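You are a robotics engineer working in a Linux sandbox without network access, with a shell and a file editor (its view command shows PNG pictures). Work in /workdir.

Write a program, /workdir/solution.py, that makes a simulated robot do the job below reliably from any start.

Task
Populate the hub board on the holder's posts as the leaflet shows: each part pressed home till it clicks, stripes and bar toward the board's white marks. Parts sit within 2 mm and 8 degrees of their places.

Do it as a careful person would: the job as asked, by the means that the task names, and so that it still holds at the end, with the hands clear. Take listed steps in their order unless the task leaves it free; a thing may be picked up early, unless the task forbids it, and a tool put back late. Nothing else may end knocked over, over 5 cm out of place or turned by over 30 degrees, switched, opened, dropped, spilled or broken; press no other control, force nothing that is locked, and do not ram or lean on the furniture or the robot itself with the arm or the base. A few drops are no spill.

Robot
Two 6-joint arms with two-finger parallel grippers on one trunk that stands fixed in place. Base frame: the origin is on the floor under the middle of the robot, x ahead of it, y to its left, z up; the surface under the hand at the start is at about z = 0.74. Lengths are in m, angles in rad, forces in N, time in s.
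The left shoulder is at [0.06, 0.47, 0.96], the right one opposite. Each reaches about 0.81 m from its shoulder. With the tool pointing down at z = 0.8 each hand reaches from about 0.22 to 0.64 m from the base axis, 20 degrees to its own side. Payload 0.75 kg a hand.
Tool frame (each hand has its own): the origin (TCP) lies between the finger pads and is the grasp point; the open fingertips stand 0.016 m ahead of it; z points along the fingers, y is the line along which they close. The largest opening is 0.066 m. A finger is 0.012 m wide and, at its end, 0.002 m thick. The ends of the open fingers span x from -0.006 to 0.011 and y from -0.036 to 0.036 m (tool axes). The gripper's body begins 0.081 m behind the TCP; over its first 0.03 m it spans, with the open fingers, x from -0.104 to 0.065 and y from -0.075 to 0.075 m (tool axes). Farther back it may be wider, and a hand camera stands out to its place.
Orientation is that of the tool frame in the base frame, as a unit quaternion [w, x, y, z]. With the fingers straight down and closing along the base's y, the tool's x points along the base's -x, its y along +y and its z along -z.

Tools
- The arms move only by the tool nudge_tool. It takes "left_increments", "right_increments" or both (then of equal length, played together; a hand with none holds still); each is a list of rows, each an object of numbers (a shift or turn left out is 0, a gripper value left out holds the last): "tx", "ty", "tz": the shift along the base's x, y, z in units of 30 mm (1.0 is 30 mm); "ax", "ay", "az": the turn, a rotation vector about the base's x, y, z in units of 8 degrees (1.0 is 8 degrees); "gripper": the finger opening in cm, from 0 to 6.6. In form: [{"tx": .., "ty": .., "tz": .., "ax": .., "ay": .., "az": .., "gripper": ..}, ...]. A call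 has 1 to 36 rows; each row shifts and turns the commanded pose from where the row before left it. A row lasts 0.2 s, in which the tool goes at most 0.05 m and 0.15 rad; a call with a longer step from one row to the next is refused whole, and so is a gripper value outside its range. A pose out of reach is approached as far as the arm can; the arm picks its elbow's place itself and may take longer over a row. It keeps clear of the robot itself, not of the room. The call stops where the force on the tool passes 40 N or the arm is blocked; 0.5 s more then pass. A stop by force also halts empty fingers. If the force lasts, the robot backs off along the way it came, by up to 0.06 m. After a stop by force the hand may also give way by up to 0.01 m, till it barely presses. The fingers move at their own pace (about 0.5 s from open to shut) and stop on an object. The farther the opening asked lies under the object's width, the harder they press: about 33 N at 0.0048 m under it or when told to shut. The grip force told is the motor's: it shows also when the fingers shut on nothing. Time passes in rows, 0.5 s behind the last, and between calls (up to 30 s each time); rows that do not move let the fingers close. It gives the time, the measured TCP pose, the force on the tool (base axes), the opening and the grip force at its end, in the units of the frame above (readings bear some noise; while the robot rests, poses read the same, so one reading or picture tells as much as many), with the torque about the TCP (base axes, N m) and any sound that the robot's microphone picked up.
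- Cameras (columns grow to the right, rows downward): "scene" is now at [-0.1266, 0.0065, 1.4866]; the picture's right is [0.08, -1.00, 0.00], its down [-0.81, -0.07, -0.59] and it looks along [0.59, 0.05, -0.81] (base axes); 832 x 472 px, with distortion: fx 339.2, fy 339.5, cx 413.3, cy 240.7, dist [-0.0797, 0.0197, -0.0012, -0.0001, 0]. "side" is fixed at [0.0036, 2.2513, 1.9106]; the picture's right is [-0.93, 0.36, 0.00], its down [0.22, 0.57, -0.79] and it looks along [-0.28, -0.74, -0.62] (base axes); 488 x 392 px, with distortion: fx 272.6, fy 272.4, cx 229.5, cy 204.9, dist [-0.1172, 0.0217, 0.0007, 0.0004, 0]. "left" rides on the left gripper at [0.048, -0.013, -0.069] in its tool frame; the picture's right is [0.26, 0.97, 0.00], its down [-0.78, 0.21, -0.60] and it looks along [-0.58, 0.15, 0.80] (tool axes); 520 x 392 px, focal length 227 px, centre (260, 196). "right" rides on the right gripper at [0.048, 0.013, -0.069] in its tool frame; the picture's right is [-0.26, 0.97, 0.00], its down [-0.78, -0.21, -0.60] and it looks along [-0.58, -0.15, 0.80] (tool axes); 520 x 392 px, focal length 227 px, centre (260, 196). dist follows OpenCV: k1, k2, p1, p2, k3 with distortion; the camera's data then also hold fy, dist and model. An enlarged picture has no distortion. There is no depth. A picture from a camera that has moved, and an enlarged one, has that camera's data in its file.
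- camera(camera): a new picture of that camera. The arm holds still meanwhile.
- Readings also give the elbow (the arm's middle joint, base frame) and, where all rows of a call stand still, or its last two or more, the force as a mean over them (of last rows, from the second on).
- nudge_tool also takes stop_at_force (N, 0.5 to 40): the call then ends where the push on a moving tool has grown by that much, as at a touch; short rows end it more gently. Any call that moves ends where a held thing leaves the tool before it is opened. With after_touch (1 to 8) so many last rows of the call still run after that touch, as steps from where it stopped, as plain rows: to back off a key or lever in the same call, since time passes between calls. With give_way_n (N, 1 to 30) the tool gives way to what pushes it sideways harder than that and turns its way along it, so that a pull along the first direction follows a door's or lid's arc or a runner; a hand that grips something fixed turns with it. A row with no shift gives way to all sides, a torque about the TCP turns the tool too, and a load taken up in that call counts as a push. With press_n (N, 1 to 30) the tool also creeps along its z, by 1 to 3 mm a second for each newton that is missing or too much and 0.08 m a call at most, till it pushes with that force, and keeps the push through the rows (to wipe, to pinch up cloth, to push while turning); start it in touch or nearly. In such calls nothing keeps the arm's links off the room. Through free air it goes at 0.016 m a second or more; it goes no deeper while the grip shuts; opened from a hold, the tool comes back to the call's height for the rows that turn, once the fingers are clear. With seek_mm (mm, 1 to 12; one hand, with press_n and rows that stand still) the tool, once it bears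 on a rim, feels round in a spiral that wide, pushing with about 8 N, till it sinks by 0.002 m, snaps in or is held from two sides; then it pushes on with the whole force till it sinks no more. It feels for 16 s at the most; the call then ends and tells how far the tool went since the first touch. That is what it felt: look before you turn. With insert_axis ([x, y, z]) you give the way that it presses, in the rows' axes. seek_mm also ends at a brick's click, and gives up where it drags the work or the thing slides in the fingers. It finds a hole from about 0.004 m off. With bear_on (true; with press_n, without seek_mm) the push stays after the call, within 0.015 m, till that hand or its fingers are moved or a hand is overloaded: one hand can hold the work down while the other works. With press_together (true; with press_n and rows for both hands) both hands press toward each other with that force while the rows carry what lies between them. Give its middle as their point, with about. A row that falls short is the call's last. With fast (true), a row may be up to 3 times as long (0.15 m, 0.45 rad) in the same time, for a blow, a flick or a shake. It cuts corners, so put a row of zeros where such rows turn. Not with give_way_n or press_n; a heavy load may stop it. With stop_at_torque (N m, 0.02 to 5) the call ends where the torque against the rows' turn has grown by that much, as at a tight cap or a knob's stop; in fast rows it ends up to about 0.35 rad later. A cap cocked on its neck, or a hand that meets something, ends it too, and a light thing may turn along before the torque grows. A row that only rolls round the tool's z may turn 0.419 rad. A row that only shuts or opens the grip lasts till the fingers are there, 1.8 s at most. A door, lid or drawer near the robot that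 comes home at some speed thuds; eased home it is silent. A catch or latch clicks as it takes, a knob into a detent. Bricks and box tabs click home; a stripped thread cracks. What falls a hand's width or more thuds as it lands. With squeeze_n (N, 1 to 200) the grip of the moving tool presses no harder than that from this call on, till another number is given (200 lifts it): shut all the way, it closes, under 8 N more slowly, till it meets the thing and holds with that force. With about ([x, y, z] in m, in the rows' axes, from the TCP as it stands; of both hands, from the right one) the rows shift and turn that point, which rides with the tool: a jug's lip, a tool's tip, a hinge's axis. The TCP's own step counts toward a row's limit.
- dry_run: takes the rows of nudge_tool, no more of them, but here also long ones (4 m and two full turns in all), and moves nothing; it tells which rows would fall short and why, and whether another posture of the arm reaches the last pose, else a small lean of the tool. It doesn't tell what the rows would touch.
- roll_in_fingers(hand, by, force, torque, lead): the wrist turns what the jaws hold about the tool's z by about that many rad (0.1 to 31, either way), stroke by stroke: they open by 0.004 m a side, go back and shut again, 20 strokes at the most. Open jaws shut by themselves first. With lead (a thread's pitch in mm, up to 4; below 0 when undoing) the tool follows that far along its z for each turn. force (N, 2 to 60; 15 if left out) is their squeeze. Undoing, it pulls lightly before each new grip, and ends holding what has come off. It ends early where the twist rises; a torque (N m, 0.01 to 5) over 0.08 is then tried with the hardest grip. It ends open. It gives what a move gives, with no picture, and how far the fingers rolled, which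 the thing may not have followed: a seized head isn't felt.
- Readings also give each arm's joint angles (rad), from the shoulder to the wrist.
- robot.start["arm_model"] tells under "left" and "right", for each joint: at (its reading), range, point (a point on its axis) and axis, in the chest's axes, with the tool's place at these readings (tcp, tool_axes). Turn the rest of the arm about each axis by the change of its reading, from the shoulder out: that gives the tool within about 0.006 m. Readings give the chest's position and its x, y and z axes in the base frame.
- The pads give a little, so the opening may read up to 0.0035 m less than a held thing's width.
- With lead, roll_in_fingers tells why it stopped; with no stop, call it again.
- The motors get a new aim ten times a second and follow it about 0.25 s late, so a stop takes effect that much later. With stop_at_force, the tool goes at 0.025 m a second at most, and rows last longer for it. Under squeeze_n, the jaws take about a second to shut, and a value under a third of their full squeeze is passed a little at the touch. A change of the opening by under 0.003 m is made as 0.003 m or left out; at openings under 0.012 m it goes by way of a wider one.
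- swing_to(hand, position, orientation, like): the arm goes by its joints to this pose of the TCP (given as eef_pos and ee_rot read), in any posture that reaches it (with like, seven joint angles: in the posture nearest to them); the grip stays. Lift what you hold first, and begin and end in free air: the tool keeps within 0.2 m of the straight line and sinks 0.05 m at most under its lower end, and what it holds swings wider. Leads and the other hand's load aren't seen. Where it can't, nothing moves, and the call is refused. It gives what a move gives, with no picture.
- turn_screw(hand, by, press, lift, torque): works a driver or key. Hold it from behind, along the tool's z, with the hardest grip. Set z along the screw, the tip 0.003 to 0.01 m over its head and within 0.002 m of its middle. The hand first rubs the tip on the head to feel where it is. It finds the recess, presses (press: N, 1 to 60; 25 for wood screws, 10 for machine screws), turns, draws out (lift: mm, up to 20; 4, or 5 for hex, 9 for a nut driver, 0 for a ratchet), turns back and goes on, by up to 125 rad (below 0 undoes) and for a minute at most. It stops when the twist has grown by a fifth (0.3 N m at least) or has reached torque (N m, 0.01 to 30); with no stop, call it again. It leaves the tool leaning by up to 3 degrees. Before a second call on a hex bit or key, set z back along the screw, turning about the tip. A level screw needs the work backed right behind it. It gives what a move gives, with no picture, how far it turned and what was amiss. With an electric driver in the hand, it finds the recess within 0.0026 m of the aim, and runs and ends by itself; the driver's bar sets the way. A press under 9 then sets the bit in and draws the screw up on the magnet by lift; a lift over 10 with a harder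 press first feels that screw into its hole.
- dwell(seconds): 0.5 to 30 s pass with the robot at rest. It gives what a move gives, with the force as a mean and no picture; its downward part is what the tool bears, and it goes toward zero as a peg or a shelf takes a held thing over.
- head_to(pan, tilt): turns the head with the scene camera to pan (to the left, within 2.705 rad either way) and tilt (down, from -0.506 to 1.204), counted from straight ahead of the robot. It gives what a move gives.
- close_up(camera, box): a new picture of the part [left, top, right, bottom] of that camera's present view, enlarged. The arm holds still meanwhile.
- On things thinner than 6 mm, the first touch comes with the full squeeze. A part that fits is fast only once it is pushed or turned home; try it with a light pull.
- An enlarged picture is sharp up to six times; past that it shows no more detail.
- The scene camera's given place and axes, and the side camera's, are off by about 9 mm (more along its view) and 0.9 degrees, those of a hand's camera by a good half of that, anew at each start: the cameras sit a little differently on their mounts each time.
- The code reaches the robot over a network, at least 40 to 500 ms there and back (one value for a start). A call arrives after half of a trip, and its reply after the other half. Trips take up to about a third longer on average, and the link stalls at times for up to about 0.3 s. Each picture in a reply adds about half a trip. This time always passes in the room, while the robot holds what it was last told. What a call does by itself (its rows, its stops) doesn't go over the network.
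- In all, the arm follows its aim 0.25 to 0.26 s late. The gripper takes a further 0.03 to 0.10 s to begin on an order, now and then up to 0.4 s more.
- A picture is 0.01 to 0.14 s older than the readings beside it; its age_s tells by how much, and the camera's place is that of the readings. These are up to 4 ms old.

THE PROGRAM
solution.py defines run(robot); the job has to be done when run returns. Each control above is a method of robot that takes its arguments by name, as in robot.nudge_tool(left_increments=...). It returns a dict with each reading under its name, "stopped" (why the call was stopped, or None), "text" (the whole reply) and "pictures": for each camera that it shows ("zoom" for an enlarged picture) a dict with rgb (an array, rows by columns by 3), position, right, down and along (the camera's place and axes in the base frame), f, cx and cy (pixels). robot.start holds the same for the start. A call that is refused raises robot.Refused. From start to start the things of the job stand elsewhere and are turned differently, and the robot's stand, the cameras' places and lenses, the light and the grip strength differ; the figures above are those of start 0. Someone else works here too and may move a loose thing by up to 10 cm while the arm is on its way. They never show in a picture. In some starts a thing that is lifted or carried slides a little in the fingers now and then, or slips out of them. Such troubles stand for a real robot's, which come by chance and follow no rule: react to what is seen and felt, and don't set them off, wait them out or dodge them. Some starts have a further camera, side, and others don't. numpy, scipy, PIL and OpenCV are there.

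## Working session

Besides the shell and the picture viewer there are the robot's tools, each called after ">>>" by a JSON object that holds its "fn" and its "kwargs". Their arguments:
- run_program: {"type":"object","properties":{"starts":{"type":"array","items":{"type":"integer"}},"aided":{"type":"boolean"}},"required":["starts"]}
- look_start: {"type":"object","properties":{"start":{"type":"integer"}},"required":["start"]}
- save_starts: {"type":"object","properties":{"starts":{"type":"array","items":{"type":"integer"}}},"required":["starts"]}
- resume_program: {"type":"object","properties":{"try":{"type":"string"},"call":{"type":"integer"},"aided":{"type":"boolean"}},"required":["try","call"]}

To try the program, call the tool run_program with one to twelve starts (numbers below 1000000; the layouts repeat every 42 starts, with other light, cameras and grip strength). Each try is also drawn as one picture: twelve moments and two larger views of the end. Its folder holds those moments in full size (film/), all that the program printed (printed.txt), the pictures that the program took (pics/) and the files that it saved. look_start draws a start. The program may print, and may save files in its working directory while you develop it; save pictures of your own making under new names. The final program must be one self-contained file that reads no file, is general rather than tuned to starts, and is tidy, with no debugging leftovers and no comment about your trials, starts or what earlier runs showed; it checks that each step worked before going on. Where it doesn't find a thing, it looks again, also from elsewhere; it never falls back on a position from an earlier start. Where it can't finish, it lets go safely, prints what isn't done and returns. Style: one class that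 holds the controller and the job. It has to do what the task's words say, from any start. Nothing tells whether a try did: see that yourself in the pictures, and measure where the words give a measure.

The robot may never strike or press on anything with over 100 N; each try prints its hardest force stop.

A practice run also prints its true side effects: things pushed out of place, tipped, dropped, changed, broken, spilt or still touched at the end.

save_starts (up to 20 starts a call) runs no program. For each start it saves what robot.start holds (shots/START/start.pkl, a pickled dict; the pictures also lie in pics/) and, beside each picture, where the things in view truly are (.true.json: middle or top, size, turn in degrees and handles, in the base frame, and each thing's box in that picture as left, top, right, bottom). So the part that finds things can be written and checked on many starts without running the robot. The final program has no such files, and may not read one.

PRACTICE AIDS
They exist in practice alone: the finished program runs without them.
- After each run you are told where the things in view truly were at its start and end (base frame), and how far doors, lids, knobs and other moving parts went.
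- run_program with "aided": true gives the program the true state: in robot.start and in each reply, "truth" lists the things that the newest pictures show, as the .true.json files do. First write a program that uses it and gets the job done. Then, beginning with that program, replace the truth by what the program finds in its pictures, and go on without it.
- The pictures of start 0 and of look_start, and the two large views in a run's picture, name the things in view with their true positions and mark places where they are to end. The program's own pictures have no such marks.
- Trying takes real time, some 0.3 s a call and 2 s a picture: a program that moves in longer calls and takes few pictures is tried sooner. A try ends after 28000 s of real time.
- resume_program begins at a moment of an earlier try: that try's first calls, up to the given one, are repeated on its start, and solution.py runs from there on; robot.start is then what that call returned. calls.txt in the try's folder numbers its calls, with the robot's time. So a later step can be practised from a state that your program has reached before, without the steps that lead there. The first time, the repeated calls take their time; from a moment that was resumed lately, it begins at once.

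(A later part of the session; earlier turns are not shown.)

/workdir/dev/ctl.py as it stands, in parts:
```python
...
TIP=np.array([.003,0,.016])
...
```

View /workdir/runs/017_start0/film.png

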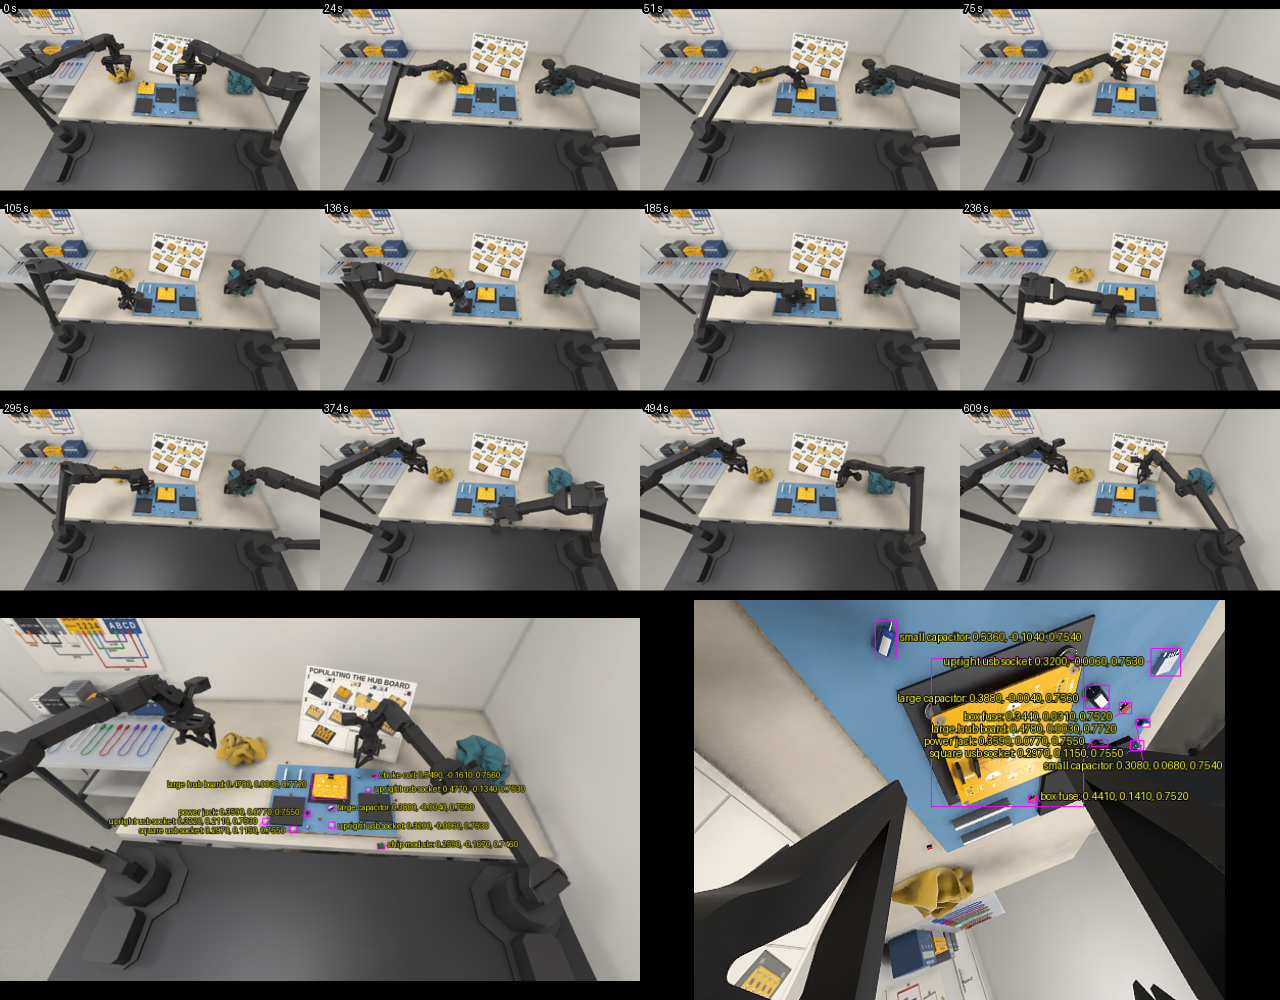

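```bash
cd /workdir; cat > tmp/a.py <<'E'
import sys; sys.path.insert(0,'dev')
from ctl import *
L,P=pickle.load(open('runs/017_start0/log.pkl','rb'))
last={}
for i,l in enumerate(L):
    h=l[0]
    if h in last:
        z=[(lambda p,R:(p+R@TIP))(*fk(h,last[h]+(l[1]-last[h])*t)) for t in np.linspace(0,1,30)]; z=np.array(z); j=z[:,2].argmin()
        if z[j,2]<.77: print(i,h,z[j],z[0],z[-1],last[h],l[1])
    last[h]=l[1]
for p in P:
    b=[t for t in p['truth'] if t['name'] in('large hub board','board holder','large capacitor')]
    print(p['name'],[(t['name'][:7],t['centre']) for t in b],end='; ') if b else 0
E
python3 tmp/a.py
```

```text
3 left [0.3082 0.2304 0.7514] [0.3111 0.2206 0.8325] [0.3082 0.2304 0.7514] [0.4485 0.2176 2.2069 0.8017 0.8201 1.1067] [0.4291 0.4442 2.2594 1.0502 0.6422 0.782 ]
4 left [0.3082 0.2304 0.7514] [0.3082 0.2304 0.7514] [0.3142 0.2211 0.8199] [0.4291 0.4442 2.2594 1.0502 0.6422 0.782 ] [0.4361 0.2481 2.2328 0.8811 0.7688 1.0098]
6 left [0.3163 0.1999 0.7587] [0.3024 0.2222 0.8029] [0.3163 0.1999 0.7587] [ 1.1311  0.2957  2.223  -0.8299  0.7758 -1.2479] [ 1.1688  0.4784  2.2153 -1.201   0.6887 -0.7347]
7 left [0.3205 0.2335 0.7265] [0.3163 0.1999 0.7587] [0.3205 0.2335 0.7265] [ 1.1688  0.4784  2.2153 -1.201   0.6887 -0.7347] [ 0.8309  0.4784  2.1366 -0.3298  0.4955  0.3892]
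8 left [0.3205 0.2335 0.7265] [0.3205 0.2335 0.7265] [0.329  0.2277 0.7981] [ 0.8309  0.4784  2.1366 -0.3298  0.4955  0.3892] [ 0.8391  0.2927  2.1008 -0.2831  0.6957  0.333 ]
10 left [0.3172 0.2063 0.7384] [0.3272 0.2082 0.7941] [0.3172 0.2063 0.7384] [ 0.7488  0.3686  1.9717  0.0793  0.82   -1.1025] [ 0.7724  0.4691  2.068   0.1051  0.5584 -1.1634]
11 left [0.3172 0.2063 0.7384] [0.3172 0.2063 0.7384] [0.3288 0.2001 0.8081] [ 0.7724  0.4691  2.068   0.1051  0.5584 -1.1634] [ 0.7726  0.3061  2.0158  0.0562  0.7469 -1.0971]
13 left [0.3256 0.2119 0.7374] [0.334  0.1933 0.8124] [0.3256 0.2119 0.7374] [ 0.9193  0.304   2.0298 -0.3759  0.7291  1.4195] [ 0.8626  0.4878  2.0478 -0.3047  0.5996  1.3796]
14 left [0.3256 0.2119 0.7374] [0.3256 0.2119 0.7374] [0.3387 0.1997 0.8084] [ 0.8626  0.4878  2.0478 -0.3047  0.5996  1.3796] [ 0.8568  0.3378  1.9715 -0.2375  0.7964  1.2812]
15 left [0.3024 0.1286 0.7283] [0.3387 0.1997 0.8084] [0.3024 0.1286 0.7283] [ 0.8568  0.3378  1.9715 -0.2375  0.7964  1.2812] [0.6845 0.6363 1.9411 0.9048 0.6959 1.1023]
16 left [0.3024 0.1286 0.7283] [0.3024 0.1286 0.7283] [0.3067 0.1186 0.7999] [0.6845 0.6363 1.9411 0.9048 0.6959 1.1023] [0.6915 0.4668 1.9209 0.783  0.8168 1.2699]
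17 left [0.2616 0.1618 0.7641] [0.3067 0.1186 0.7999] [0.2789 0.1221 0.7903] [0.6915 0.4668 1.9209 0.783  0.8168 1.2699] [ 1.281   0.4668  1.9552 -0.7488  0.8258 -1.3654]
18 left [0.2801 0.1043 0.7296] [0.2789 0.1221 0.7903] [0.2801 0.1043 0.7296] [ 1.281   0.4668  1.9552 -0.7488  0.8258 -1.3654] [ 1.3229  0.6377  2.0047 -1.1778  0.6541 -0.809 ]
19 left [0.311  0.1349 0.7067] [0.2801 0.1043 0.7296] [0.311  0.1349 0.7067] [ 1.3229  0.6377  2.0047 -1.1778  0.6541 -0.809 ] [ 1.0387  0.6412  1.9048 -0.4448  0.5267  0.5255]
20 left [0.311  0.1349 0.7067] [0.311  0.1349 0.7067] [0.322  0.1287 0.7756] [ 1.0387  0.6412  1.9048 -0.4448  0.5267  0.5255] [ 1.0411  0.4888  1.8742 -0.4017  0.696   0.4739]
21 left [0.302  0.116  0.7695] [0.322  0.1287 0.7756] [0.2999 0.1139 0.7695] [ 1.0411  0.4888  1.8742 -0.4017  0.696   0.4739] [ 0.9935  0.5832  1.6863 -0.0245  0.9355 -0.9372]
22 left [0.2874 0.1102 0.7162] [0.2999 0.1139 0.7695] [0.2874 0.1102 0.7162] [ 0.9935  0.5832  1.6863 -0.0245  0.9355 -0.9372] [ 1.007   0.6331  1.8384  0.0223  0.5991 -1.0531]
23 left [0.2874 0.1102 0.7162] [0.2874 0.1102 0.7162] [0.2988 0.0998 0.7865] [ 1.007   0.6331  1.8384  0.0223  0.5991 -1.0531] [ 1.007   0.4906  1.7884 -0.0093  0.768  -1.0066]
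25 left [0.2973 0.1145 0.7199] [0.2994 0.0848 0.7975] [0.2973 0.1145 0.7199] [ 1.137   0.473   1.8121 -0.4137  0.7314  1.4628] [ 1.0673  0.6729  1.7459 -0.2651  0.7636  1.3587]
26 left [0.2973 0.1145 0.7199] [0.2973 0.1145 0.7199] [0.3099 0.0922 0.7919] [ 1.0673  0.6729  1.7459 -0.2651  0.7636  1.3587] [ 1.0612  0.5614  1.6413 -0.2104  0.946   1.2764]
27 left [0.339  0.0347 0.702 ] [0.3099 0.0922 0.7919] [0.339  0.0347 0.702 ] [ 1.0612  0.5614  1.6413 -0.2104  0.946   1.2764] [0.7746 0.9165 1.4401 0.7692 0.8593 1.4158]
28 left [0.339  0.0347 0.702 ] [0.339  0.0347 0.702 ] [0.3471 0.0265 0.776 ] [0.7746 0.9165 1.4401 0.7692 0.8593 1.4158] [0.7746 0.7749 1.4225 0.695  0.9688 1.5293]
29 left [0.3146 0.0604 0.7389] [0.3471 0.0265 0.776 ] [0.3261 0.0286 0.7669] [0.7746 0.7749 1.4225 0.695  0.9688 1.5293] [ 1.2417  0.7634  1.4642 -0.6548  0.9485 -1.5295]
30 left [0.3119 0.0152 0.7078] [0.3261 0.0286 0.7669] [0.3119 0.0152 0.7078] [ 1.2417  0.7634  1.4642 -0.6548  0.9485 -1.5295] [ 1.2864  0.8399  1.6248 -1.032   0.6486 -1.0495]
31 left [0.3626 0.0409 0.6901] [0.3119 0.0152 0.7078] [0.3626 0.0409 0.6901] [ 1.2864  0.8399  1.6248 -1.032   0.6486 -1.0495] [ 1.0557  0.8697  1.4913 -0.4435  0.6022  0.5341]
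32 left [0.3626 0.0409 0.6901] [0.3626 0.0409 0.6901] [0.3756 0.0345 0.7636] [ 1.0557  0.8697  1.4913 -0.4435  0.6022  0.5341] [ 1.0557  0.7352  1.4672 -0.4284  0.7431  0.5158]
33 left [0.3425 0.0335 0.7539] [0.3756 0.0345 0.7636] [0.3425 0.0335 0.7539] [ 1.0557  0.7352  1.4672 -0.4284  0.7431  0.5158] [ 1.0573  0.8911  1.1494 -0.148   1.1856 -0.7731]
34 left [0.3234 0.024  0.7036] [0.3425 0.0335 0.7539] [0.3234 0.024  0.7036] [ 1.0573  0.8911  1.1494 -0.148   1.1856 -0.7731] [ 1.0578  0.861   1.4054 -0.054   0.7696 -0.9535]
35 left [0.3234 0.024  0.7036] [0.3234 0.024  0.7036] [0.3309 0.0178 0.7623] [ 1.0578  0.861   1.4054 -0.054   0.7696 -0.9535] [ 1.0578  0.768   1.3568 -0.0684  0.9142 -0.9251]
36 left [0.3309 0.0178 0.7623] [0.3309 0.0178 0.7623] [ 0.3373 -0.0057  0.7847] [ 1.0578  0.768   1.3568 -0.0684  0.9142 -0.9251] [ 1.159   0.7365  1.3828 -0.4253  0.8411  1.4359]
37 left [0.3313 0.0271 0.7115] [ 0.3373 -0.0057  0.7847] [0.3313 0.0271 0.7115] [ 1.159   0.7365  1.3828 -0.4253  0.8411  1.4359] [ 1.1008  0.9644  1.1666 -0.2317  1.0961  1.3187]
38 left [0.3313 0.0271 0.7115] [0.3313 0.0271 0.7115] [0.3443 0.01   0.7742] [ 1.1008  0.9644  1.1666 -0.2317  1.0961  1.3187] [ 1.0897  0.921   1.0188 -0.2045  1.2751  1.2638]
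39 left [0.3472 0.0569 0.7181] [0.3443 0.01   0.7742] [0.3472 0.0569 0.7181] [ 1.0897  0.921   1.0188 -0.2045  1.2751  1.2638] [0.7089 0.8833 1.4702 0.7928 0.942  1.3771]
40 left [0.3472 0.0569 0.7181] [0.3472 0.0569 0.7181] [0.3546 0.0504 0.7824] [0.7089 0.8833 1.4702 0.7928 0.942  1.3771] [0.7089 0.7718 1.4277 0.7199 1.064  1.4953]
41 left [0.3204 0.1072 0.7321] [0.3546 0.0504 0.7824] [0.336  0.0834 0.753 ] [0.7089 0.7718 1.4277 0.7199 1.064  1.4953] [ 1.1909  0.7331  1.5956 -0.6815  0.95   -1.4719]
42 left [0.2978 0.0668 0.6886] [0.336  0.0834 0.753 ] [0.2978 0.0668 0.6886] [ 1.1909  0.7331  1.5956 -0.6815  0.95   -1.4719] [ 1.2411  0.7724  1.8363 -1.0779  0.505  -0.9172]
43 left [0.3373 0.0787 0.6873] [0.2978 0.0668 0.6886] [0.3734 0.0841 0.6894] [ 1.2411  0.7724  1.8363 -1.0779  0.505  -0.9172] [ 0.994   0.7983  1.6675 -0.5553  0.4826  0.663 ]
44 left [0.3734 0.0841 0.6894] [0.3734 0.0841 0.6894] [0.3928 0.0796 0.7621] [ 0.994   0.7983  1.6675 -0.5553  0.4826  0.663 ] [ 0.994   0.6604  1.6408 -0.5492  0.633   0.6526]
45 left [0.3619 0.088  0.7527] [0.3928 0.0796 0.7621] [0.3619 0.088  0.7527] [ 0.994   0.6604  1.6408 -0.5492  0.633   0.6526] [ 1.007   0.7936  1.3659 -0.2597  1.0862 -0.6437]
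46 left [0.3304 0.0752 0.7018] [0.3619 0.088  0.7527] [0.3304 0.0752 0.7018] [ 1.007   0.7936  1.3659 -0.2597  1.0862 -0.6437] [ 0.9943  0.7687  1.6152 -0.0692  0.6538 -0.9114]
47 left [0.3304 0.0752 0.7018] [0.3304 0.0752 0.7018] [0.3404 0.0682 0.7594] [ 0.9943  0.7687  1.6152 -0.0692  0.6538 -0.9114] [ 0.9943  0.669   1.5653 -0.0878  0.8051 -0.8798]
48 left [0.3404 0.0682 0.7594] [0.3404 0.0682 0.7594] [0.341  0.0378 0.7796] [ 0.9943  0.669   1.5653 -0.0878  0.8051 -0.8798] [ 1.1072  0.633   1.6044 -0.4509  0.7018  1.4951]
49 left [0.341  0.0755 0.7086] [0.341  0.0378 0.7796] [0.341  0.0755 0.7086] [ 1.1072  0.633   1.6044 -0.4509  0.7018  1.4951] [ 1.0552  0.8818  1.3636 -0.2919  1.0158  1.405 ]
50 left [0.341  0.0755 0.7086] [0.341  0.0755 0.7086] [0.3532 0.0535 0.7705] [ 1.0552  0.8818  1.3636 -0.2919  1.0158  1.405 ] [ 1.0398  0.83    1.2164 -0.2242  1.1969  1.3214]
51 left [0.2779 0.0617 0.6974] [0.3532 0.0535 0.7705] [0.2779 0.0617 0.6974] [ 1.0398  0.83    1.2164 -0.2242  1.1969  1.3214] [0.8083 0.8644 1.6111 0.8124 0.8946 1.3494]
52 left [0.2779 0.0617 0.6974] [0.2779 0.0617 0.6974] [0.2884 0.0509 0.7698] [0.8083 0.8644 1.6111 0.8124 0.8946 1.3494] [0.8083 0.7222 1.5768 0.7261 1.0194 1.4807]
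53 left [0.2655 0.1107 0.7246] [0.2884 0.0509 0.7698] [0.2837 0.0786 0.7452] [0.8083 0.7222 1.5768 0.7261 1.0194 1.4807] [ 1.3063  0.7103  1.6846 -0.6993  0.9287 -1.4276]
54 left [0.237  0.067  0.6819] [0.2837 0.0786 0.7452] [0.237  0.067  0.6819] [ 1.3063  0.7103  1.6846 -0.6993  0.9287 -1.4276] [ 1.3551  0.7415  1.9336 -1.1038  0.4517 -0.8422]
55 left [0.237  0.067  0.6819] [0.237  0.067  0.6819] [0.3258 0.0678 0.6892] [ 1.3551  0.7415  1.9336 -1.1038  0.4517 -0.8422] [ 1.0923  0.7642  1.7523 -0.6143  0.4244  0.7208]
56 left [0.3258 0.0678 0.6892] [0.3258 0.0678 0.6892] [0.3479 0.0615 0.7627] [ 1.0923  0.7642  1.7523 -0.6143  0.4244  0.7208] [ 1.0923  0.6212  1.7251 -0.611   0.5817  0.7099]
57 left [0.3172 0.0816 0.7512] [0.3479 0.0615 0.7627] [0.3172 0.0816 0.7512] [ 1.0923  0.6212  1.7251 -0.611   0.5817  0.7099] [ 1.1052  0.7445  1.4773 -0.2915  1.0396 -0.6083]
58 left [0.2806 0.068  0.6997] [0.3172 0.0816 0.7512] [0.2806 0.068  0.6997] [ 1.1052  0.7445  1.4773 -0.2915  1.0396 -0.6083] [ 1.094   0.7329  1.7056 -0.0733  0.606  -0.9037]
59 left [0.2806 0.068  0.6997] [0.2806 0.068  0.6997] [0.2906 0.0599 0.7573] [ 1.094   0.7329  1.7056 -0.0733  0.606  -0.9037] [ 1.094   0.627   1.6577 -0.0957  0.7616 -0.868 ]
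60 left [0.2906 0.0599 0.7573] [0.2906 0.0599 0.7573] [0.2879 0.0261 0.7779] [ 1.094   0.627   1.6577 -0.0957  0.7616 -0.868 ] [ 1.21    0.5937  1.6872 -0.4637  0.6599  1.5238]
61 left [0.2928 0.068  0.706 ] [0.2879 0.0261 0.7779] [0.2928 0.068  0.706 ] [ 1.21    0.5937  1.6872 -0.4637  0.6599  1.5238] [ 1.1544  0.8381  1.4709 -0.3053  0.96    1.4316]
62 left [0.2928 0.068  0.706 ] [0.2928 0.068  0.706 ] [0.3032 0.0435 0.7684] [ 1.1544  0.8381  1.4709 -0.3053  0.96    1.4316] [ 1.1374  0.7756  1.3321 -0.2285  1.1393  1.3318]
63 left [0.4102 0.1253 0.6874] [0.3032 0.0435 0.7684] [0.4102 0.1253 0.6874] [ 1.1374  0.7756  1.3321 -0.2285  1.1393  1.3318] [0.5259 0.9462 1.4579 0.7679 0.9292 1.4389]
64 left [0.4102 0.1253 0.6874] [0.4102 0.1253 0.6874] [0.4251 0.1167 0.7632] [0.5259 0.9462 1.4579 0.7679 0.9292 1.4389] [0.5259 0.807  1.4222 0.6956 1.0507 1.5529]
65 left [0.3872 0.1632 0.7215] [0.4251 0.1167 0.7632] [0.4122 0.145  0.7451] [0.5259 0.807  1.4222 0.6956 1.0507 1.5529] [ 0.9811  0.7676  1.5557 -0.6669  0.9631 -1.4898]
66 left [0.371  0.1181 0.6933] [0.4122 0.145  0.7451] [0.371  0.1181 0.6933] [ 0.9811  0.7676  1.5557 -0.6669  0.9631 -1.4898] [ 1.0333  0.7508  1.8469 -1.0429  0.4701 -0.9308]
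67 left [0.4397 0.1458 0.6901] [0.371  0.1181 0.6933] [0.4542 0.1508 0.6904] [ 1.0333  0.7508  1.8469 -1.0429  0.4701 -0.9308] [ 0.7872  0.811   1.6413 -0.5805  0.4775  0.6888]
68 left [0.4542 0.1508 0.6904] [0.4542 0.1508 0.6904] [0.4753 0.149  0.7683] [ 0.7872  0.811   1.6413 -0.5805  0.4775  0.6888] [ 0.7872  0.6648  1.6152 -0.571   0.6246  0.6781]
69 left [0.4394 0.1564 0.7529] [0.4753 0.149  0.7683] [0.4394 0.1564 0.7529] [ 0.7872  0.6648  1.6152 -0.571   0.6246  0.6781] [ 0.7989  0.8087  1.3367 -0.2695  1.0993 -0.6301]
70 left [0.4087 0.138  0.6999] [0.4394 0.1564 0.7529] [0.4087 0.138  0.6999] [ 0.7989  0.8087  1.3367 -0.2695  1.0993 -0.6301] [ 0.7865  0.7796  1.601  -0.0756  0.656  -0.901 ]
71 left [0.4087 0.138  0.6999] [0.4087 0.138  0.6999] [0.4188 0.1346 0.757 ] [ 0.7865  0.7796  1.601  -0.0756  0.656  -0.901 ] [ 0.7865  0.6781  1.5577 -0.0948  0.8053 -0.8695]
72 left [0.4188 0.1346 0.757 ] [0.4188 0.1346 0.757 ] [0.4316 0.1012 0.7796] [ 0.7865  0.6781  1.5577 -0.0948  0.8053 -0.8695] [ 0.8958  0.6566  1.5598 -0.4496  0.7261  1.4884]
73 left [0.4214 0.1378 0.7092] [0.4316 0.1012 0.7796] [0.4214 0.1378 0.7092] [ 0.8958  0.6566  1.5598 -0.4496  0.7261  1.4884] [ 0.8452  0.9006  1.3211 -0.2874  1.0407  1.403 ]
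74 left [0.4214 0.1378 0.7092] [0.4214 0.1378 0.7092] [0.439  0.1208 0.7688] [ 0.8452  0.9006  1.3211 -0.2874  1.0407  1.403 ] [ 0.825   0.851   1.1804 -0.2212  1.2077  1.3168]
75 left [0.439  0.1208 0.7688] [0.439  0.1208 0.7688] [0.3727 0.3263 0.9203] [ 0.825   0.851   1.1804 -0.2212  1.2077  1.3168] [ 0.4743 -0.0744  2.098  -0.0896  0.9336  0.2309]
79 right [ 0.3147 -0.0369  0.7676] [ 0.3111 -0.053   0.8131] [ 0.3147 -0.0369  0.7676] [0.8086 0.5589 1.6726 0.6719 0.8836 1.3863] [0.7896 0.6886 1.6783 0.9198 0.7888 1.0728]
80 right [ 0.2995 -0.0377  0.7633] [ 0.3147 -0.0369  0.7676] [ 0.3071 -0.0238  0.7792] [0.7896 0.6886 1.6783 0.9198 0.7888 1.0728] [ 1.0473  0.6401  1.5479  0.0634  0.7614 -0.1692]
89 right [0.3051 0.0231 0.7662] [ 0.3027 -0.0093  0.7933] [0.3051 0.0231 0.7662] [0.9115 0.6754 1.4988 0.5519 0.8876 1.4175] [0.8628 0.8189 1.4475 0.9306 0.8686 1.0138]
90 right [0.2813 0.0184 0.7501] [0.3051 0.0231 0.7662] [0.2869 0.024  0.7551] [0.8628 0.8189 1.4475 0.9306 0.8686 1.0138] [ 1.1081  0.8189  1.2862  0.1069  0.9076 -0.3153]
91 right [0.2869 0.024  0.7551] [0.2869 0.024  0.7551] [0.2907 0.0252 0.8246] [ 1.1081  0.8189  1.2862  0.1069  0.9076 -0.3153] [ 1.1081  0.7025  1.2528  0.0823  1.0405 -0.2746]
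93 right [0.2964 0.0292 0.767 ] [0.3067 0.0296 0.839 ] [0.2964 0.0292 0.767 ] [ 1.2172  0.7828  1.0731 -0.3036  1.2324  1.0816] [ 1.1654  0.9145  1.0465 -0.1143  1.1715  0.9311]
94 right [0.2964 0.0292 0.767 ] [0.2964 0.0292 0.767 ] [0.295  0.0312 0.8434] [ 1.1654  0.9145  1.0465 -0.1143  1.1715  0.9311] [ 1.1654  0.8001  0.999  -0.099   1.3142  0.9038]
101 right [ 0.3105 -0.0585  0.7603] [ 0.2929 -0.0963  0.7884] [ 0.3105 -0.0585  0.7603] [0.8055 0.5164 1.8202 0.5906 0.8254 1.3157] [0.7473 0.667  1.7916 1.0541 0.7599 0.8033]
102 right [ 0.2837 -0.0625  0.7522] [ 0.3105 -0.0585  0.7603] [ 0.2898 -0.0537  0.7623] [0.7473 0.667  1.7916 1.0541 0.7599 0.8033] [ 1.0295  0.6133  1.6664  0.1274  0.7305 -0.3472]
103 right [ 0.2898 -0.0537  0.7623] [ 0.2898 -0.0537  0.7623] [ 0.2927 -0.0569  0.8241] [ 1.0295  0.6133  1.6664  0.1274  0.7305 -0.3472] [ 1.0295  0.4909  1.6366  0.0845  0.8845 -0.2871]
105 right [ 0.2999 -0.048   0.7643] [ 0.3108 -0.0454  0.8349] [ 0.2999 -0.048   0.7643] [ 1.1569  0.5638  1.4914 -0.3356  1.0391  1.1608] [ 1.0973  0.6994  1.4827 -0.1339  0.9524  0.9856]
106 right [ 0.2999 -0.048   0.7643] [ 0.2999 -0.048   0.7643] [ 0.2992 -0.0444  0.8395] [ 1.0973  0.6994  1.4827 -0.1339  0.9524  0.9856] [ 1.0973  0.566   1.4414 -0.1098  1.1054  0.9485]
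108 right [ 0.2955 -0.0456  0.7628] [ 0.295  -0.0419  0.828 ] [ 0.2955 -0.0456  0.7628] [ 0.9804  0.5916  1.4511  0.2419  1.0957 -1.4387] [ 1.0391  0.6209  1.6518  0.1067  0.7131 -1.3551]
109 right [ 0.2955 -0.0456  0.7628] [ 0.2955 -0.0456  0.7628] [ 0.3034 -0.0414  0.8352] [ 1.0391  0.6209  1.6518  0.1067  0.7131 -1.3551] [ 1.0535  0.492   1.5973  0.0195  0.8698 -1.2176]
110 right [ 0.2767 -0.0609  0.7697] [ 0.3034 -0.0414  0.8352] [ 0.2767 -0.0609  0.7697] [ 1.0535  0.492   1.5973  0.0195  0.8698 -1.2176] [ 1.3444  0.5689  1.9291 -1.0974  0.6569 -1.1073]
111 right [ 0.2767 -0.0609  0.7697] [ 0.2767 -0.0609  0.7697] [ 0.2859 -0.0535  0.8475] [ 1.3444  0.5689  1.9291 -1.0974  0.6569 -1.1073] [ 1.3444  0.4086  1.8902 -0.9679  0.7764 -1.2807]
113 right [ 0.317  -0.0977  0.7595] [ 0.2908 -0.1398  0.7849] [ 0.317  -0.0977  0.7595] [0.7414 0.4559 1.9435 0.576  0.8073 1.2882] [0.6712 0.6116 1.9186 1.1121 0.7325 0.6876]
114 right [ 0.2869 -0.1022  0.7509] [ 0.317  -0.0977  0.7595] [ 0.2941 -0.0943  0.76  ] [0.6712 0.6116 1.9186 1.1121 0.7325 0.6876] [ 0.9714  0.5494  1.8007  0.1442  0.6834 -0.4027]
115 right [ 0.2941 -0.0943  0.76  ] [ 0.2941 -0.0943  0.76  ] [ 0.2973 -0.0983  0.8213] [ 0.9714  0.5494  1.8007  0.1442  0.6834 -0.4027] [ 0.9714  0.4196  1.7697  0.0896  0.849  -0.3284]
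117 right [ 0.3042 -0.0859  0.7643] [ 0.3174 -0.0814  0.8355] [ 0.3042 -0.0859  0.7643] [ 1.1171  0.4808  1.6389 -0.3629  0.9745  1.177 ] [ 1.0457  0.6275  1.6233 -0.125   0.899   0.9633]
118 right [ 0.3042 -0.0859  0.7643] [ 0.3042 -0.0859  0.7643] [ 0.303  -0.0818  0.8388] [ 1.0457  0.6275  1.6233 -0.125   0.899   0.9633] [ 1.0457  0.487   1.5814 -0.0953  1.0613  0.9206]
120 right [ 0.3    -0.0834  0.7649] [ 0.3022 -0.0763  0.8396] [ 0.3    -0.0834  0.7649] [ 0.9245  0.487   1.5935  0.2522  1.047  -1.4734] [ 0.9915  0.5389  1.8046  0.1073  0.6335 -1.3832]
121 right [ 0.3    -0.0834  0.7649] [ 0.3    -0.0834  0.7649] [ 0.3109 -0.0784  0.8353] [ 0.9915  0.5389  1.8046  0.1073  0.6335 -1.3832] [ 1.0063  0.4076  1.7439  0.0024  0.7956 -1.222 ]
122 right [ 0.1937 -0.1172  0.7564] [ 0.3109 -0.0784  0.8353] [ 0.1937 -0.1172  0.7564] [ 1.0063  0.4076  1.7439  0.0024  0.7956 -1.222 ] [ 1.5129  0.4476  2.2478 -1.2578  0.5703 -0.8404]
123 right [ 0.1937 -0.1172  0.7564] [ 0.1937 -0.1172  0.7564] [ 0.2104 -0.1047  0.8326] [ 1.5129  0.4476  2.2478 -1.2578  0.5703 -0.8404] [ 1.5129  0.2679  2.2063 -1.1029  0.7194 -1.0391]
124 right [ 0.1813 -0.2358  0.7601] [ 0.2104 -0.1047  0.8326] [ 0.1795 -0.2218  0.7633] [ 1.5129  0.2679  2.2063 -1.1029  0.7194 -1.0391] [0.8507 0.3232 2.3101 0.5124 0.7356 1.1202]
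125 right [ 0.2278 -0.147   0.7304] [ 0.1795 -0.2218  0.7633] [ 0.2278 -0.147   0.7304] [0.8507 0.3232 2.3101 0.5124 0.7356 1.1202] [0.7216 0.5648 2.2311 1.3289 0.6651 0.1691]
126 right [ 0.1908 -0.1667  0.7255] [ 0.2278 -0.147   0.7304] [ 0.204  -0.1618  0.7356] [0.7216 0.5648 2.2311 1.3289 0.6651 0.1691] [ 1.0907  0.4449  2.1375  0.1402  0.5611 -0.6165]
127 right [ 0.204  -0.1618  0.7356] [ 0.204  -0.1618  0.7356] [ 0.2114 -0.161   0.7959] [ 1.0907  0.4449  2.1375  0.1402  0.5611 -0.6165] [ 1.0907  0.285   2.1075  0.0665  0.7461 -0.5145]
129 right [ 0.1969 -0.1403  0.7489] [ 0.2109 -0.1075  0.8261] [ 0.1969 -0.1403  0.7489] [ 1.3372  0.2651  2.0526 -0.4752  0.7194  1.2022] [ 1.2278  0.4968  1.9643 -0.1303  0.803   0.8666]
130 right [ 0.1969 -0.1403  0.7489] [ 0.1969 -0.1403  0.7489] [ 0.1943 -0.1324  0.8236] [ 1.2278  0.4968  1.9643 -0.1303  0.803   0.8666] [ 1.2278  0.3246  1.9218 -0.0833  0.9945  0.8074]
132 right [ 0.2068 -0.128   0.768 ] [ 0.1994 -0.1259  0.806 ] [ 0.2068 -0.128   0.768 ] [ 1.0714  0.3716  1.9341  0.2636  0.9377 -1.6461] [ 1.1413  0.3173  2.2411  0.1765  0.3203 -1.6189]
133 right [ 0.2068 -0.128   0.768 ] [ 0.2068 -0.128   0.768 ] [ 0.2093 -0.1115  0.8183] [ 1.1413  0.3173  2.2411  0.1765  0.3203 -1.6189] [ 1.197   0.1987  2.1874 -0.0554  0.4469 -1.2904]
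134 right [ 0.4619 -0.0051  0.7672] [ 0.2093 -0.1115  0.8183] [ 0.4619 -0.0051  0.7672] [ 1.197   0.1987  2.1874 -0.0554  0.4469 -1.2904] [ 1.0557  0.8864  1.3552 -1.1091  0.6648 -1.4127]
135 right [ 0.4619 -0.0051  0.7672] [ 0.4619 -0.0051  0.7672] [ 0.4744 -0.0024  0.8407] [ 1.0557  0.8864  1.3552 -1.1091  0.6648 -1.4127] [ 1.0557  0.7774  1.3185 -1.0432  0.762  -1.5044]
137 right [ 0.5052 -0.1519  0.7672] [ 0.4906 -0.1945  0.7794] [ 0.5193 -0.1391  0.7684] [0.4735 0.6652 1.516  0.2909 0.8362 1.5494] [0.3735 0.8594 1.377  0.9636 0.8948 0.8193]
138 right [ 0.4838 -0.1372  0.744 ] [ 0.5193 -0.1391  0.7684] [ 0.4859 -0.1387  0.7446] [0.3735 0.8594 1.377  0.9636 0.8948 0.8193] [ 0.5996  0.9086  1.1463  0.184   1.0827 -0.6791]
139 right [ 0.4859 -0.1387  0.7446] [ 0.4859 -0.1387  0.7446] [ 0.4911 -0.1355  0.8087] [ 0.5996  0.9086  1.1463  0.184   1.0827 -0.6791] [ 0.5996  0.816   1.0954  0.1717  1.211  -0.6327]
144 right [ 0.462  -0.1586  0.7585] [ 0.4961 -0.1239  0.8271] [ 0.462  -0.1586  0.7585] [ 0.6094  0.9292  0.8167  0.1736  1.4702 -1.5429] [ 0.6365  0.7168  1.4738  0.0851  0.8579 -2.2755]
145 right [ 0.462  -0.1586  0.7585] [ 0.462  -0.1586  0.7585] [ 0.5142 -0.1058  0.8238] [ 0.6365  0.7168  1.4738  0.0851  0.8579 -2.2755] [ 0.6617  0.7917  1.0945  0.0572  1.0687 -2.1203]
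146 right [ 0.1831 -0.2799  0.7483] [ 0.5142 -0.1058  0.8238] [ 0.1831 -0.2799  0.7483] [ 0.6617  0.7917  1.0945  0.0572  1.0687 -2.1203] [ 1.3565  0.2197  2.6905 -1.2137  0.4027 -1.7294]
147 right [ 0.1831 -0.2799  0.7483] [ 0.1831 -0.2799  0.7483] [ 0.2161 -0.2649  0.8241] [ 1.3565  0.2197  2.6905 -1.2137  0.4027 -1.7294] [ 1.3565 -0.0484  2.6322 -0.9657  0.656  -2.0275]
148 right [ 0.1715 -0.2559  0.7595] [ 0.2161 -0.2649  0.8241] [ 0.1715 -0.2559  0.7595] [ 1.3565 -0.0484  2.6322 -0.9657  0.656  -2.0275] [0.722  0.3131 2.4173 0.6301 0.7299 0.4285]
149 right [ 0.2401 -0.2387  0.7163] [ 0.1715 -0.2559  0.7595] [ 0.2401 -0.2387  0.7163] [0.722  0.3131 2.4173 0.6301 0.7299 0.4285] [ 0.5416  0.4879  2.4419  1.3754  0.5113 -0.5835]
150 right [ 0.2401 -0.2387  0.7163] [ 0.2401 -0.2387  0.7163] [ 0.2088 -0.2116  0.7305] [ 0.5416  0.4879  2.4419  1.3754  0.5113 -0.5835] [ 0.953   0.363   2.3714  0.4256  0.3564 -1.5198]
151 right [ 0.2088 -0.2116  0.7305] [ 0.2088 -0.2116  0.7305] [ 0.2097 -0.2053  0.7895] [ 0.953   0.363   2.3714  0.4256  0.3564 -1.5198] [ 0.953   0.1746  2.3385  0.2962  0.5702 -1.3604]
153 right [ 0.2414 -0.2043  0.739 ] [ 0.2344 -0.1785  0.7999] [ 0.2414 -0.2043  0.739 ] [ 1.143   0.2162  2.2226 -0.313   0.6122  0.4064] [ 1.0702  0.4043  2.2145 -0.293   0.5392  0.394 ]
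154 right [ 0.2414 -0.2043  0.739 ] [ 0.2414 -0.2043  0.739 ] [ 0.245  -0.1958  0.8081] [ 1.0702  0.4043  2.2145 -0.293   0.5392  0.394 ] [ 1.0702  0.2152  2.1722 -0.2142  0.7441  0.2938]
156 right [ 0.236  -0.2012  0.7463] [ 0.2405 -0.1907  0.8085] [ 0.236  -0.2012  0.7463] [ 0.8926  0.2035  2.1926  0.2616  0.731  -2.3044] [ 0.9485  0.3181  2.3534  0.2395  0.3237 -2.3288]
157 right [ 0.236  -0.2012  0.7463] [ 0.236  -0.2012  0.7463] [ 0.2411 -0.1822  0.8013] [ 0.9485  0.3181  2.3534  0.2395  0.3237 -2.3288] [ 0.984   0.1706  2.2868  0.1083  0.503  -2.1154]
158 right [ 0.3665 -0.0233  0.7287] [ 0.2411 -0.1822  0.8013] [ 0.3665 -0.0233  0.7287] [ 0.984   0.1706  2.2868  0.1083  0.503  -2.1154] [ 1.1687  0.8153  1.5715 -0.9621  0.6484 -2.155 ]
159 right [ 0.3665 -0.0233  0.7287] [ 0.3665 -0.0233  0.7287] [ 0.3752 -0.018   0.8036] [ 1.1687  0.8153  1.5715 -0.9621  0.6484 -2.155 ] [ 1.1687  0.6719  1.5581 -0.8704  0.7529 -2.2764]
160 right [ 0.4001 -0.1198  0.7658] [ 0.3752 -0.018   0.8036] [ 0.4228 -0.1273  0.7866] [ 1.1687  0.6719  1.5581 -0.8704  0.7529 -2.2764] [0.5918 0.654  1.5466 0.4937 0.8943 0.6495]
161 right [ 0.4292 -0.1243  0.731 ] [ 0.4228 -0.1273  0.7866] [ 0.4292 -0.1243  0.731 ] [0.5918 0.654  1.5466 0.4937 0.8943 0.6495] [0.5202 0.7746 1.6436 0.9317 0.7223 0.1139]
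162 right [ 0.4094 -0.1104  0.7263] [ 0.4292 -0.1243  0.731 ] [ 0.4108 -0.096   0.7322] [0.5202 0.7746 1.6436 0.9317 0.7223 0.1139] [ 0.7616  0.7746  1.4745  0.2091  0.7764 -1.3436]
163 right [ 0.4108 -0.096   0.7322] [ 0.4108 -0.096   0.7322] [ 0.417  -0.0909  0.803 ] [ 0.7616  0.7746  1.4745  0.2091  0.7764 -1.3436] [ 0.7616  0.6462  1.4444  0.1818  0.9063 -1.2961]
165 right [ 0.4327 -0.1059  0.7529] [ 0.4434 -0.0936  0.8199] [ 0.4327 -0.1059  0.7529] [ 0.8701  0.7047  1.2823 -0.272   1.0572  0.1671] [ 0.8338  0.8288  1.275  -0.1704  1.0288  0.1305]
166 right [ 0.4289 -0.0991  0.7477] [ 0.4327 -0.1059  0.7529] [ 0.4291 -0.0931  0.7488] [ 0.8338  0.8288  1.275  -0.1704  1.0288  0.1305] [ 0.7292  0.8403  1.2705  0.2057  1.0204 -2.2576]
167 right [ 0.4291 -0.0931  0.7488] [ 0.4291 -0.0931  0.7488] [ 0.4348 -0.0917  0.8134] [ 0.7292  0.8403  1.2705  0.2057  1.0204 -2.2576] [ 0.7628  0.6467  1.4026  0.0993  0.9261 -2.2028]
168 right [ 0.4662 -0.0335  0.7565] [ 0.4348 -0.0917  0.8134] [ 0.4662 -0.0335  0.7565] [ 0.7628  0.6467  1.4026  0.0993  0.9261 -2.2028] [ 1.007   0.8992  1.2764 -0.803   0.7893 -2.5421]
169 right [ 0.4662 -0.0335  0.7565] [ 0.4662 -0.0335  0.7565] [ 0.4737 -0.0298  0.8307] [ 1.007   0.8992  1.2764 -0.803   0.7893 -2.5421] [ 1.007   0.7812  1.2431 -0.7483  0.8951 -2.6333]
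171 right [ 0.4944 -0.088   0.7468] [ 0.484  -0.1016  0.7822] [ 0.4944 -0.088   0.7468] [0.5691 0.8117 1.2612 0.4715 0.9453 0.7592] [0.5148 0.9073 1.3004 0.8276 0.8239 0.2999]
172 right [ 0.4944 -0.088   0.7468] [ 0.4944 -0.088   0.7468] [ 0.4775 -0.0452  0.801 ] [0.5148 0.9073 1.3004 0.8276 0.8239 0.2999] [ 0.6843  1.0099  0.7719  0.3277  1.32   -2.4179]
usb [('large h', [0.47, -0.005, 0.772]), ('large c', [0.326, -0.052, 0.756])]; usb [('large h', [0.47, -0.005, 0.772]), ('large c', [0.326, -0.052, 0.756])]; usb [('large h', [0.47, -0.005, 0.772]), ('large c', [0.326, -0.052, 0.756])]; usb [('large h', [0.47, -0.005, 0.772]), ('large c', [0.326, -0.052, 0.756])]; usb [('large h', [0.47, -0.005, 0.772]), ('large c', [0.326, -0.052, 0.756])]; host [('large h', [0.47, -0.005, 0.772]), ('large c', [0.326, -0.052, 0.756])]; host [('large h', [0.47, -0.005, 0.772]), ('large c', [0.326, -0.052, 0.756])]; host [('large h', [0.47, -0.005, 0.772]), ('large c', [0.326, -0.052, 0.756])]; host [('large h', [0.47, -0.005, 0.772]), ('large c', [0.326, -0.052, 0.756])]; host [('large h', [0.47, -0.005, 0.772]), ('large c', [0.326, -0.052, 0.756])]; fuse [('large h', [0.47, -0.005, 0.772]), ('large c', [0.326, -0.052, 0.756])]; fuse [('large h', [0.47, -0.005, 0.772]), ('large c', [0.326, -0.052, 0.756])]; fuse [('large h', [0.47, -0.005, 0.772]), ('large c', [0.326, -0.052, 0.756])]; fuse [('large h', [0.47, -0.005, 0.772]), ('large c', [0.326, -0.052, 0.756])]; fuse [('large h', [0.47, -0.005, 0.772]), ('large c', [0.326, -0.052, 0.756])]; jack [('large h', [0.47, -0.005, 0.772]), ('large c', [0.326, -0.052, 0.756])]; jack [('large h', [0.47, -0.005, 0.772]), ('large c', [0.326, -0.052, 0.756])]; jack [('large h', [0.47, -0.005, 0.772]), ('large c', [0.326, -0.052, 0.756])]; jack [('large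 h', [0.47, -0.005, 0.772]), ('large c', [0.326, -0.052, 0.756])]; jack [('large h', [0.47, -0.005, 0.772]), ('large c', [0.326, -0.052, 0.756])]; scap [('large h', [0.47, -0.005, 0.772]), ('large c', [0.326, -0.052, 0.756])]; scap [('large h', [0.47, -0.005, 0.772]), ('large c', [0.326, -0.052, 0.756])]; scap [('large h', [0.47, -0.005, 0.772]), ('large c', [0.326, -0.052, 0.756])]; scap [('large h', [0.47, -0.005, 0.772]), ('large c', [0.326, -0.052, 0.756])]; scap [('large h', [0.47, -0.005, 0.772]), ('large c', [0.326, -0.052, 0.756])]; fuse [('large h', [0.47, -0.005, 0.772]), ('large c', [0.326, -0.052, 0.756])]; fuse [('large h', [0.47, -0.005, 0.772]), ('large c', [0.326, -0.052, 0.756])]; fuse [('large h', [0.47, -0.005, 0.772]), ('large c', [0.326, -0.052, 0.756])]; fuse [('large h', [0.47, -0.005, 0.772]), ('large c', [0.326, -0.052, 0.756])]; fuse [('large h', [0.47, -0.005, 0.772]), ('large c', [0.326, -0.052, 0.756])]; lcap [('large h', [0.47, -0.005, 0.772]), ('large c', [0.326, -0.052, 0.756])]; lcap [('large h', [0.47, -0.005, 0.772]), ('large c', [0.326, -0.052, 0.756])]; lcap [('large h', [0.47, -0.005, 0.772]), ('large c', [0.326, -0.052, 0.756])]; lcap [('large h', [0.47, -0.005, 0.772]), ('large c', [0.326, -0.052, 0.756])]; lcap [('large h', [0.47, -0.005, 0.772]), ('large c', [0.326, -0.052, 0.756])]; usb [('large h', [0.47, -0.005, 0.772]), ('large c', [0.326, -0.052, 0.756])]; usb [('large h', [0.47, -0.005, 0.772]), ('large c', [0.326, -0.052, 0.756])]; usb [('large h', [0.47, -0.005, 0.772]), ('large c', [0.388, -0.004, 0.756])]; usb [('large h', [0.47, -0.005, 0.772]), ('large c', [0.388, -0.004, 0.756])]; usb [('large h', [0.47, -0.005, 0.772]), ('large c', [0.388, -0.004, 0.756])]; xtal [('large h', [0.47, -0.005, 0.772]), ('large c', [0.388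, -0.004, 0.756])]; xtal [('large h', [0.47, -0.005, 0.772]), ('large c', [0.388, -0.004, 0.756])]; xtal [('large h', [0.47, -0.005, 0.772]), ('large c', [0.388, -0.004, 0.756])]; xtal [('large h', [0.47, -0.005, 0.772]), ('large c', [0.388, -0.004, 0.756])]; xtal [('large h', [0.47, -0.005, 0.772]), ('large c', [0.388, -0.004, 0.756])]; scap [('large h', [0.47, -0.005, 0.772]), ('large c', [0.388, -0.004, 0.756])]; scap [('large h', [0.47, -0.005, 0.772]), ('large c', [0.388, -0.004, 0.756])]; scap [('large h', [0.47, -0.005, 0.772]), ('large c', [0.388, -0.004, 0.756])]; scap [('large h', [0.47, -0.005, 0.772]), ('large c', [0.388, -0.004, 0.756])]; scap [('large h', [0.47, -0.005, 0.772]), ('large c', [0.388, -0.004, 0.756])]; chip [('large h', [0.47, -0.005, 0.772]), ('large c', [0.388, -0.004, 0.756])]; chip [('large h', [0.47, -0.005, 0.772]), ('large c', [0.388, -0.004, 0.756])]; chip [('large h', [0.47, -0.005, 0.772]), ('large c', [0.388, -0.004, 0.756])]; chip [('large h', [0.47, -0.005, 0.772]), ('large c', [0.388, -0.004, 0.756])]; chip [('large h', [0.47, -0.005, 0.772]), ('large c', [0.388, -0.004, 0.756])]; coil [('large h', [0.47, -0.005, 0.772]), ('large c', [0.388, -0.004, 0.756])]; coil [('large h', [0.47, -0.005, 0.772]), ('large c', [0.388, -0.004, 0.756])]; coil [('large h', [0.47, -0.005, 0.772]), ('large c', [0.388, -0.004, 0.756])]; coil [('large h', [0.47, -0.005, 0.772]), ('large c', [0.388, -0.004, 0.756])]; coil [('large h', [0.47, -0.005, 0.772]), ('large c', [0.388, -0.004, 0.756])]; usb [('large h', [0.47, -0.005, 0.772]), ('large c', [0.388, -0.004, 0.756])]; usb [('large h', [0.47, -0.005, 0.772]), ('large c', [0.388, -0.004, 0.756])]; usb [('large h', [0.47, -0.005, 0.772]), ('large c', [0.388, -0.004, 0.756])]; usb [('large h', [0.47,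 -0.005, 0.772]), ('large c', [0.388, -0.004, 0.756])]; usb [('large h', [0.47, -0.005, 0.772]), ('large c', [0.388, -0.004, 0.756])]; usb [('large h', [0.477, 0.003, 0.772]), ('large c', [0.388, -0.004, 0.756])]; usb [('large h', [0.477, 0.003, 0.772]), ('large c', [0.388, -0.004, 0.756])]; usb [('large h', [0.478, 0.003, 0.772]), ('large c', [0.388, -0.004, 0.756])]; usb [('large h', [0.478, 0.003, 0.772]), ('large c', [0.388, -0.004, 0.756])]; usb [('large h', [0.478, 0.003, 0.772]), ('large c', [0.388, -0.004, 0.756])]; scap [('large h', [0.478, 0.003, 0.772]), ('large c', [0.388, -0.004, 0.756])]; scap [('large h', [0.478, 0.003, 0.772]), ('large c', [0.388, -0.004, 0.756])]; 
```

```bash
cd /workdir; cat > tmp/a.py <<'E'
import sys; sys.path.insert(0,'dev')
from ctl import *
L,P=pickle.load(open('runs/017_start0/log.pkl','rb'))
np.set_printoptions(precision=0,suppress=True)
for i,l in enumerate(L[:34]):
    h=l[0]; a,A=fk(h,l[1]); b,B=fk(h,l[2])
    print(i,h,(a-b)*1e3,lg(B.T@A)*1e3,'z',round(b[2],3),l[3][:3],[x[:110] for x in l[5].split('\n') if not x.startswith(('t:','left','right','chest','head'))])
E
python3 tmp/a.py; sed -n 62,66p runs/017_start0/calls.txt | cut -c1-300
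```

```text
0 right [-1. -2.  0.] [11. -8.  5.] z 0.97 [7. 4. 0.] []
1 left [-1.  1.  3.] [-6. -7.  5.] z 0.871 [ 16. -12.  -3.] []
2 left [ -1.   4. -18.] [ 49.  30. -16.] z 0.863 [ 9. -4. -4.] []
3 left [ -3.   6. -26.] [ 28.  28. -25.] z 0.789 [ 1. -1.  3.] []
4 left [  3.   1. -16.] [49. 31. -0.] z 0.847 [ 0. -1. -6.] []
5 left [ -1.  -0. -23.] [  8.  33. -18.] z 0.838 [-2.  4.  1.] []
6 left [ -1.  -6. -45.] [-27.  66. -61.] z 0.814 [ 0. -0.  4.] []
7 left [  4.  -9. -41.] [-20.  43. -68.] z 0.784 [-3.  2.  0.] []
8 left [  4. -10. -34.] [-22.  33. -67.] z 0.849 [ 1.  0. -5.] []
9 left [  3.  -7. -42.] [-34.  54. -61.] z 0.852 [-6.  5.  1.] []
10 left [ -1.  -6. -45.] [-26.  58. -54.] z 0.8 [ 2. -2.  4.] []
11 left [  5. -10. -33.] [-53.  48. -60.] z 0.857 [ 1.  0. -6.] []
12 left [  2.  -9. -38.] [ -5.  50. -65.] z 0.867 [ 0.  2. -1.] []
13 left [  0.  -5. -46.] [-16.  63. -61.] z 0.799 [ 1. -2.  2.] []
14 left [  5.  -9. -34.] [  9.  47. -67.] z 0.859 [ 0. -0. -6.] []
15 left [  4.  -8. -41.] [ -2.  71. -58.] z 0.782 [-5.  4.  4.] []
16 left [  4. -10. -32.] [  8.  73. -40.] z 0.844 [ 2. -1. -6.] []
17 left [  1.  -9. -41.] [-35.  72. -62.] z 0.844 [-1.  5.  1.] []
18 left [ -5. -11. -68.] [-81.  89. -82.] z 0.809 [-0. -1.  4.] []
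19 left [ -1. -14. -59.] [-75.  54. -91.] z 0.781 [ 5. -7. -5.] []
20 left [ -1. -17. -55.] [-74.  47. -88.] z 0.847 [-0. -1. -7.] []
21 left [ -1. -12. -65.] [-90.  71. -79.] z 0.85 [-6.  7.  1.] []
22 left [ -6. -11. -68.] [-78.  79. -80.] z 0.8 [ 2. -1.  4.] []
23 left [ -1. -15. -53.] [-110.   67.  -82.] z 0.855 [ 1.  0. -5.] []
24 left [ -4. -12. -60.] [-55.  70. -86.] z 0.874 [ 3. -4. -2.] []
25 left [ -1. -13. -65.] [-59.  79. -85.] z 0.801 [-4.  7.  1.] []
26 left [ -0. -15. -52.] [-36.  65. -92.] z 0.86 [-1. -0. -6.] []
27 left [  1. -15. -63.] [-55.  95. -80.] z 0.777 [-7.  7.  4.] []
28 left [  2. -15. -48.] [-35. 101. -64.] z 0.836 [ 0. -0. -7.] []
29 left [ -3. -14. -63.] [-90.  98. -84.] z 0.842 [-3. 10.  2.] []
30 left [-14. -14. -85.] [-152.   96.  -92.] z 0.804 [ 1. -2.  3.] []
31 left [ -9. -18. -70.] [-136.   57. -106.] z 0.776 [  7. -10.  -5.] []
32 left [ -9. -19. -66.] [-138.   48.  -99.] z 0.846 [ 2. -1. -6.] []
33 left [-13. -17. -81.] [-146.   82.  -82.] z 0.85 [-5. 10.  1.] []
62 80.6 s nudge_tool
63 82.4 s nudge_tool
64 82.7 s close_up
65 84.5 s nudge_tool
66 92.1 s nudge_tool
```

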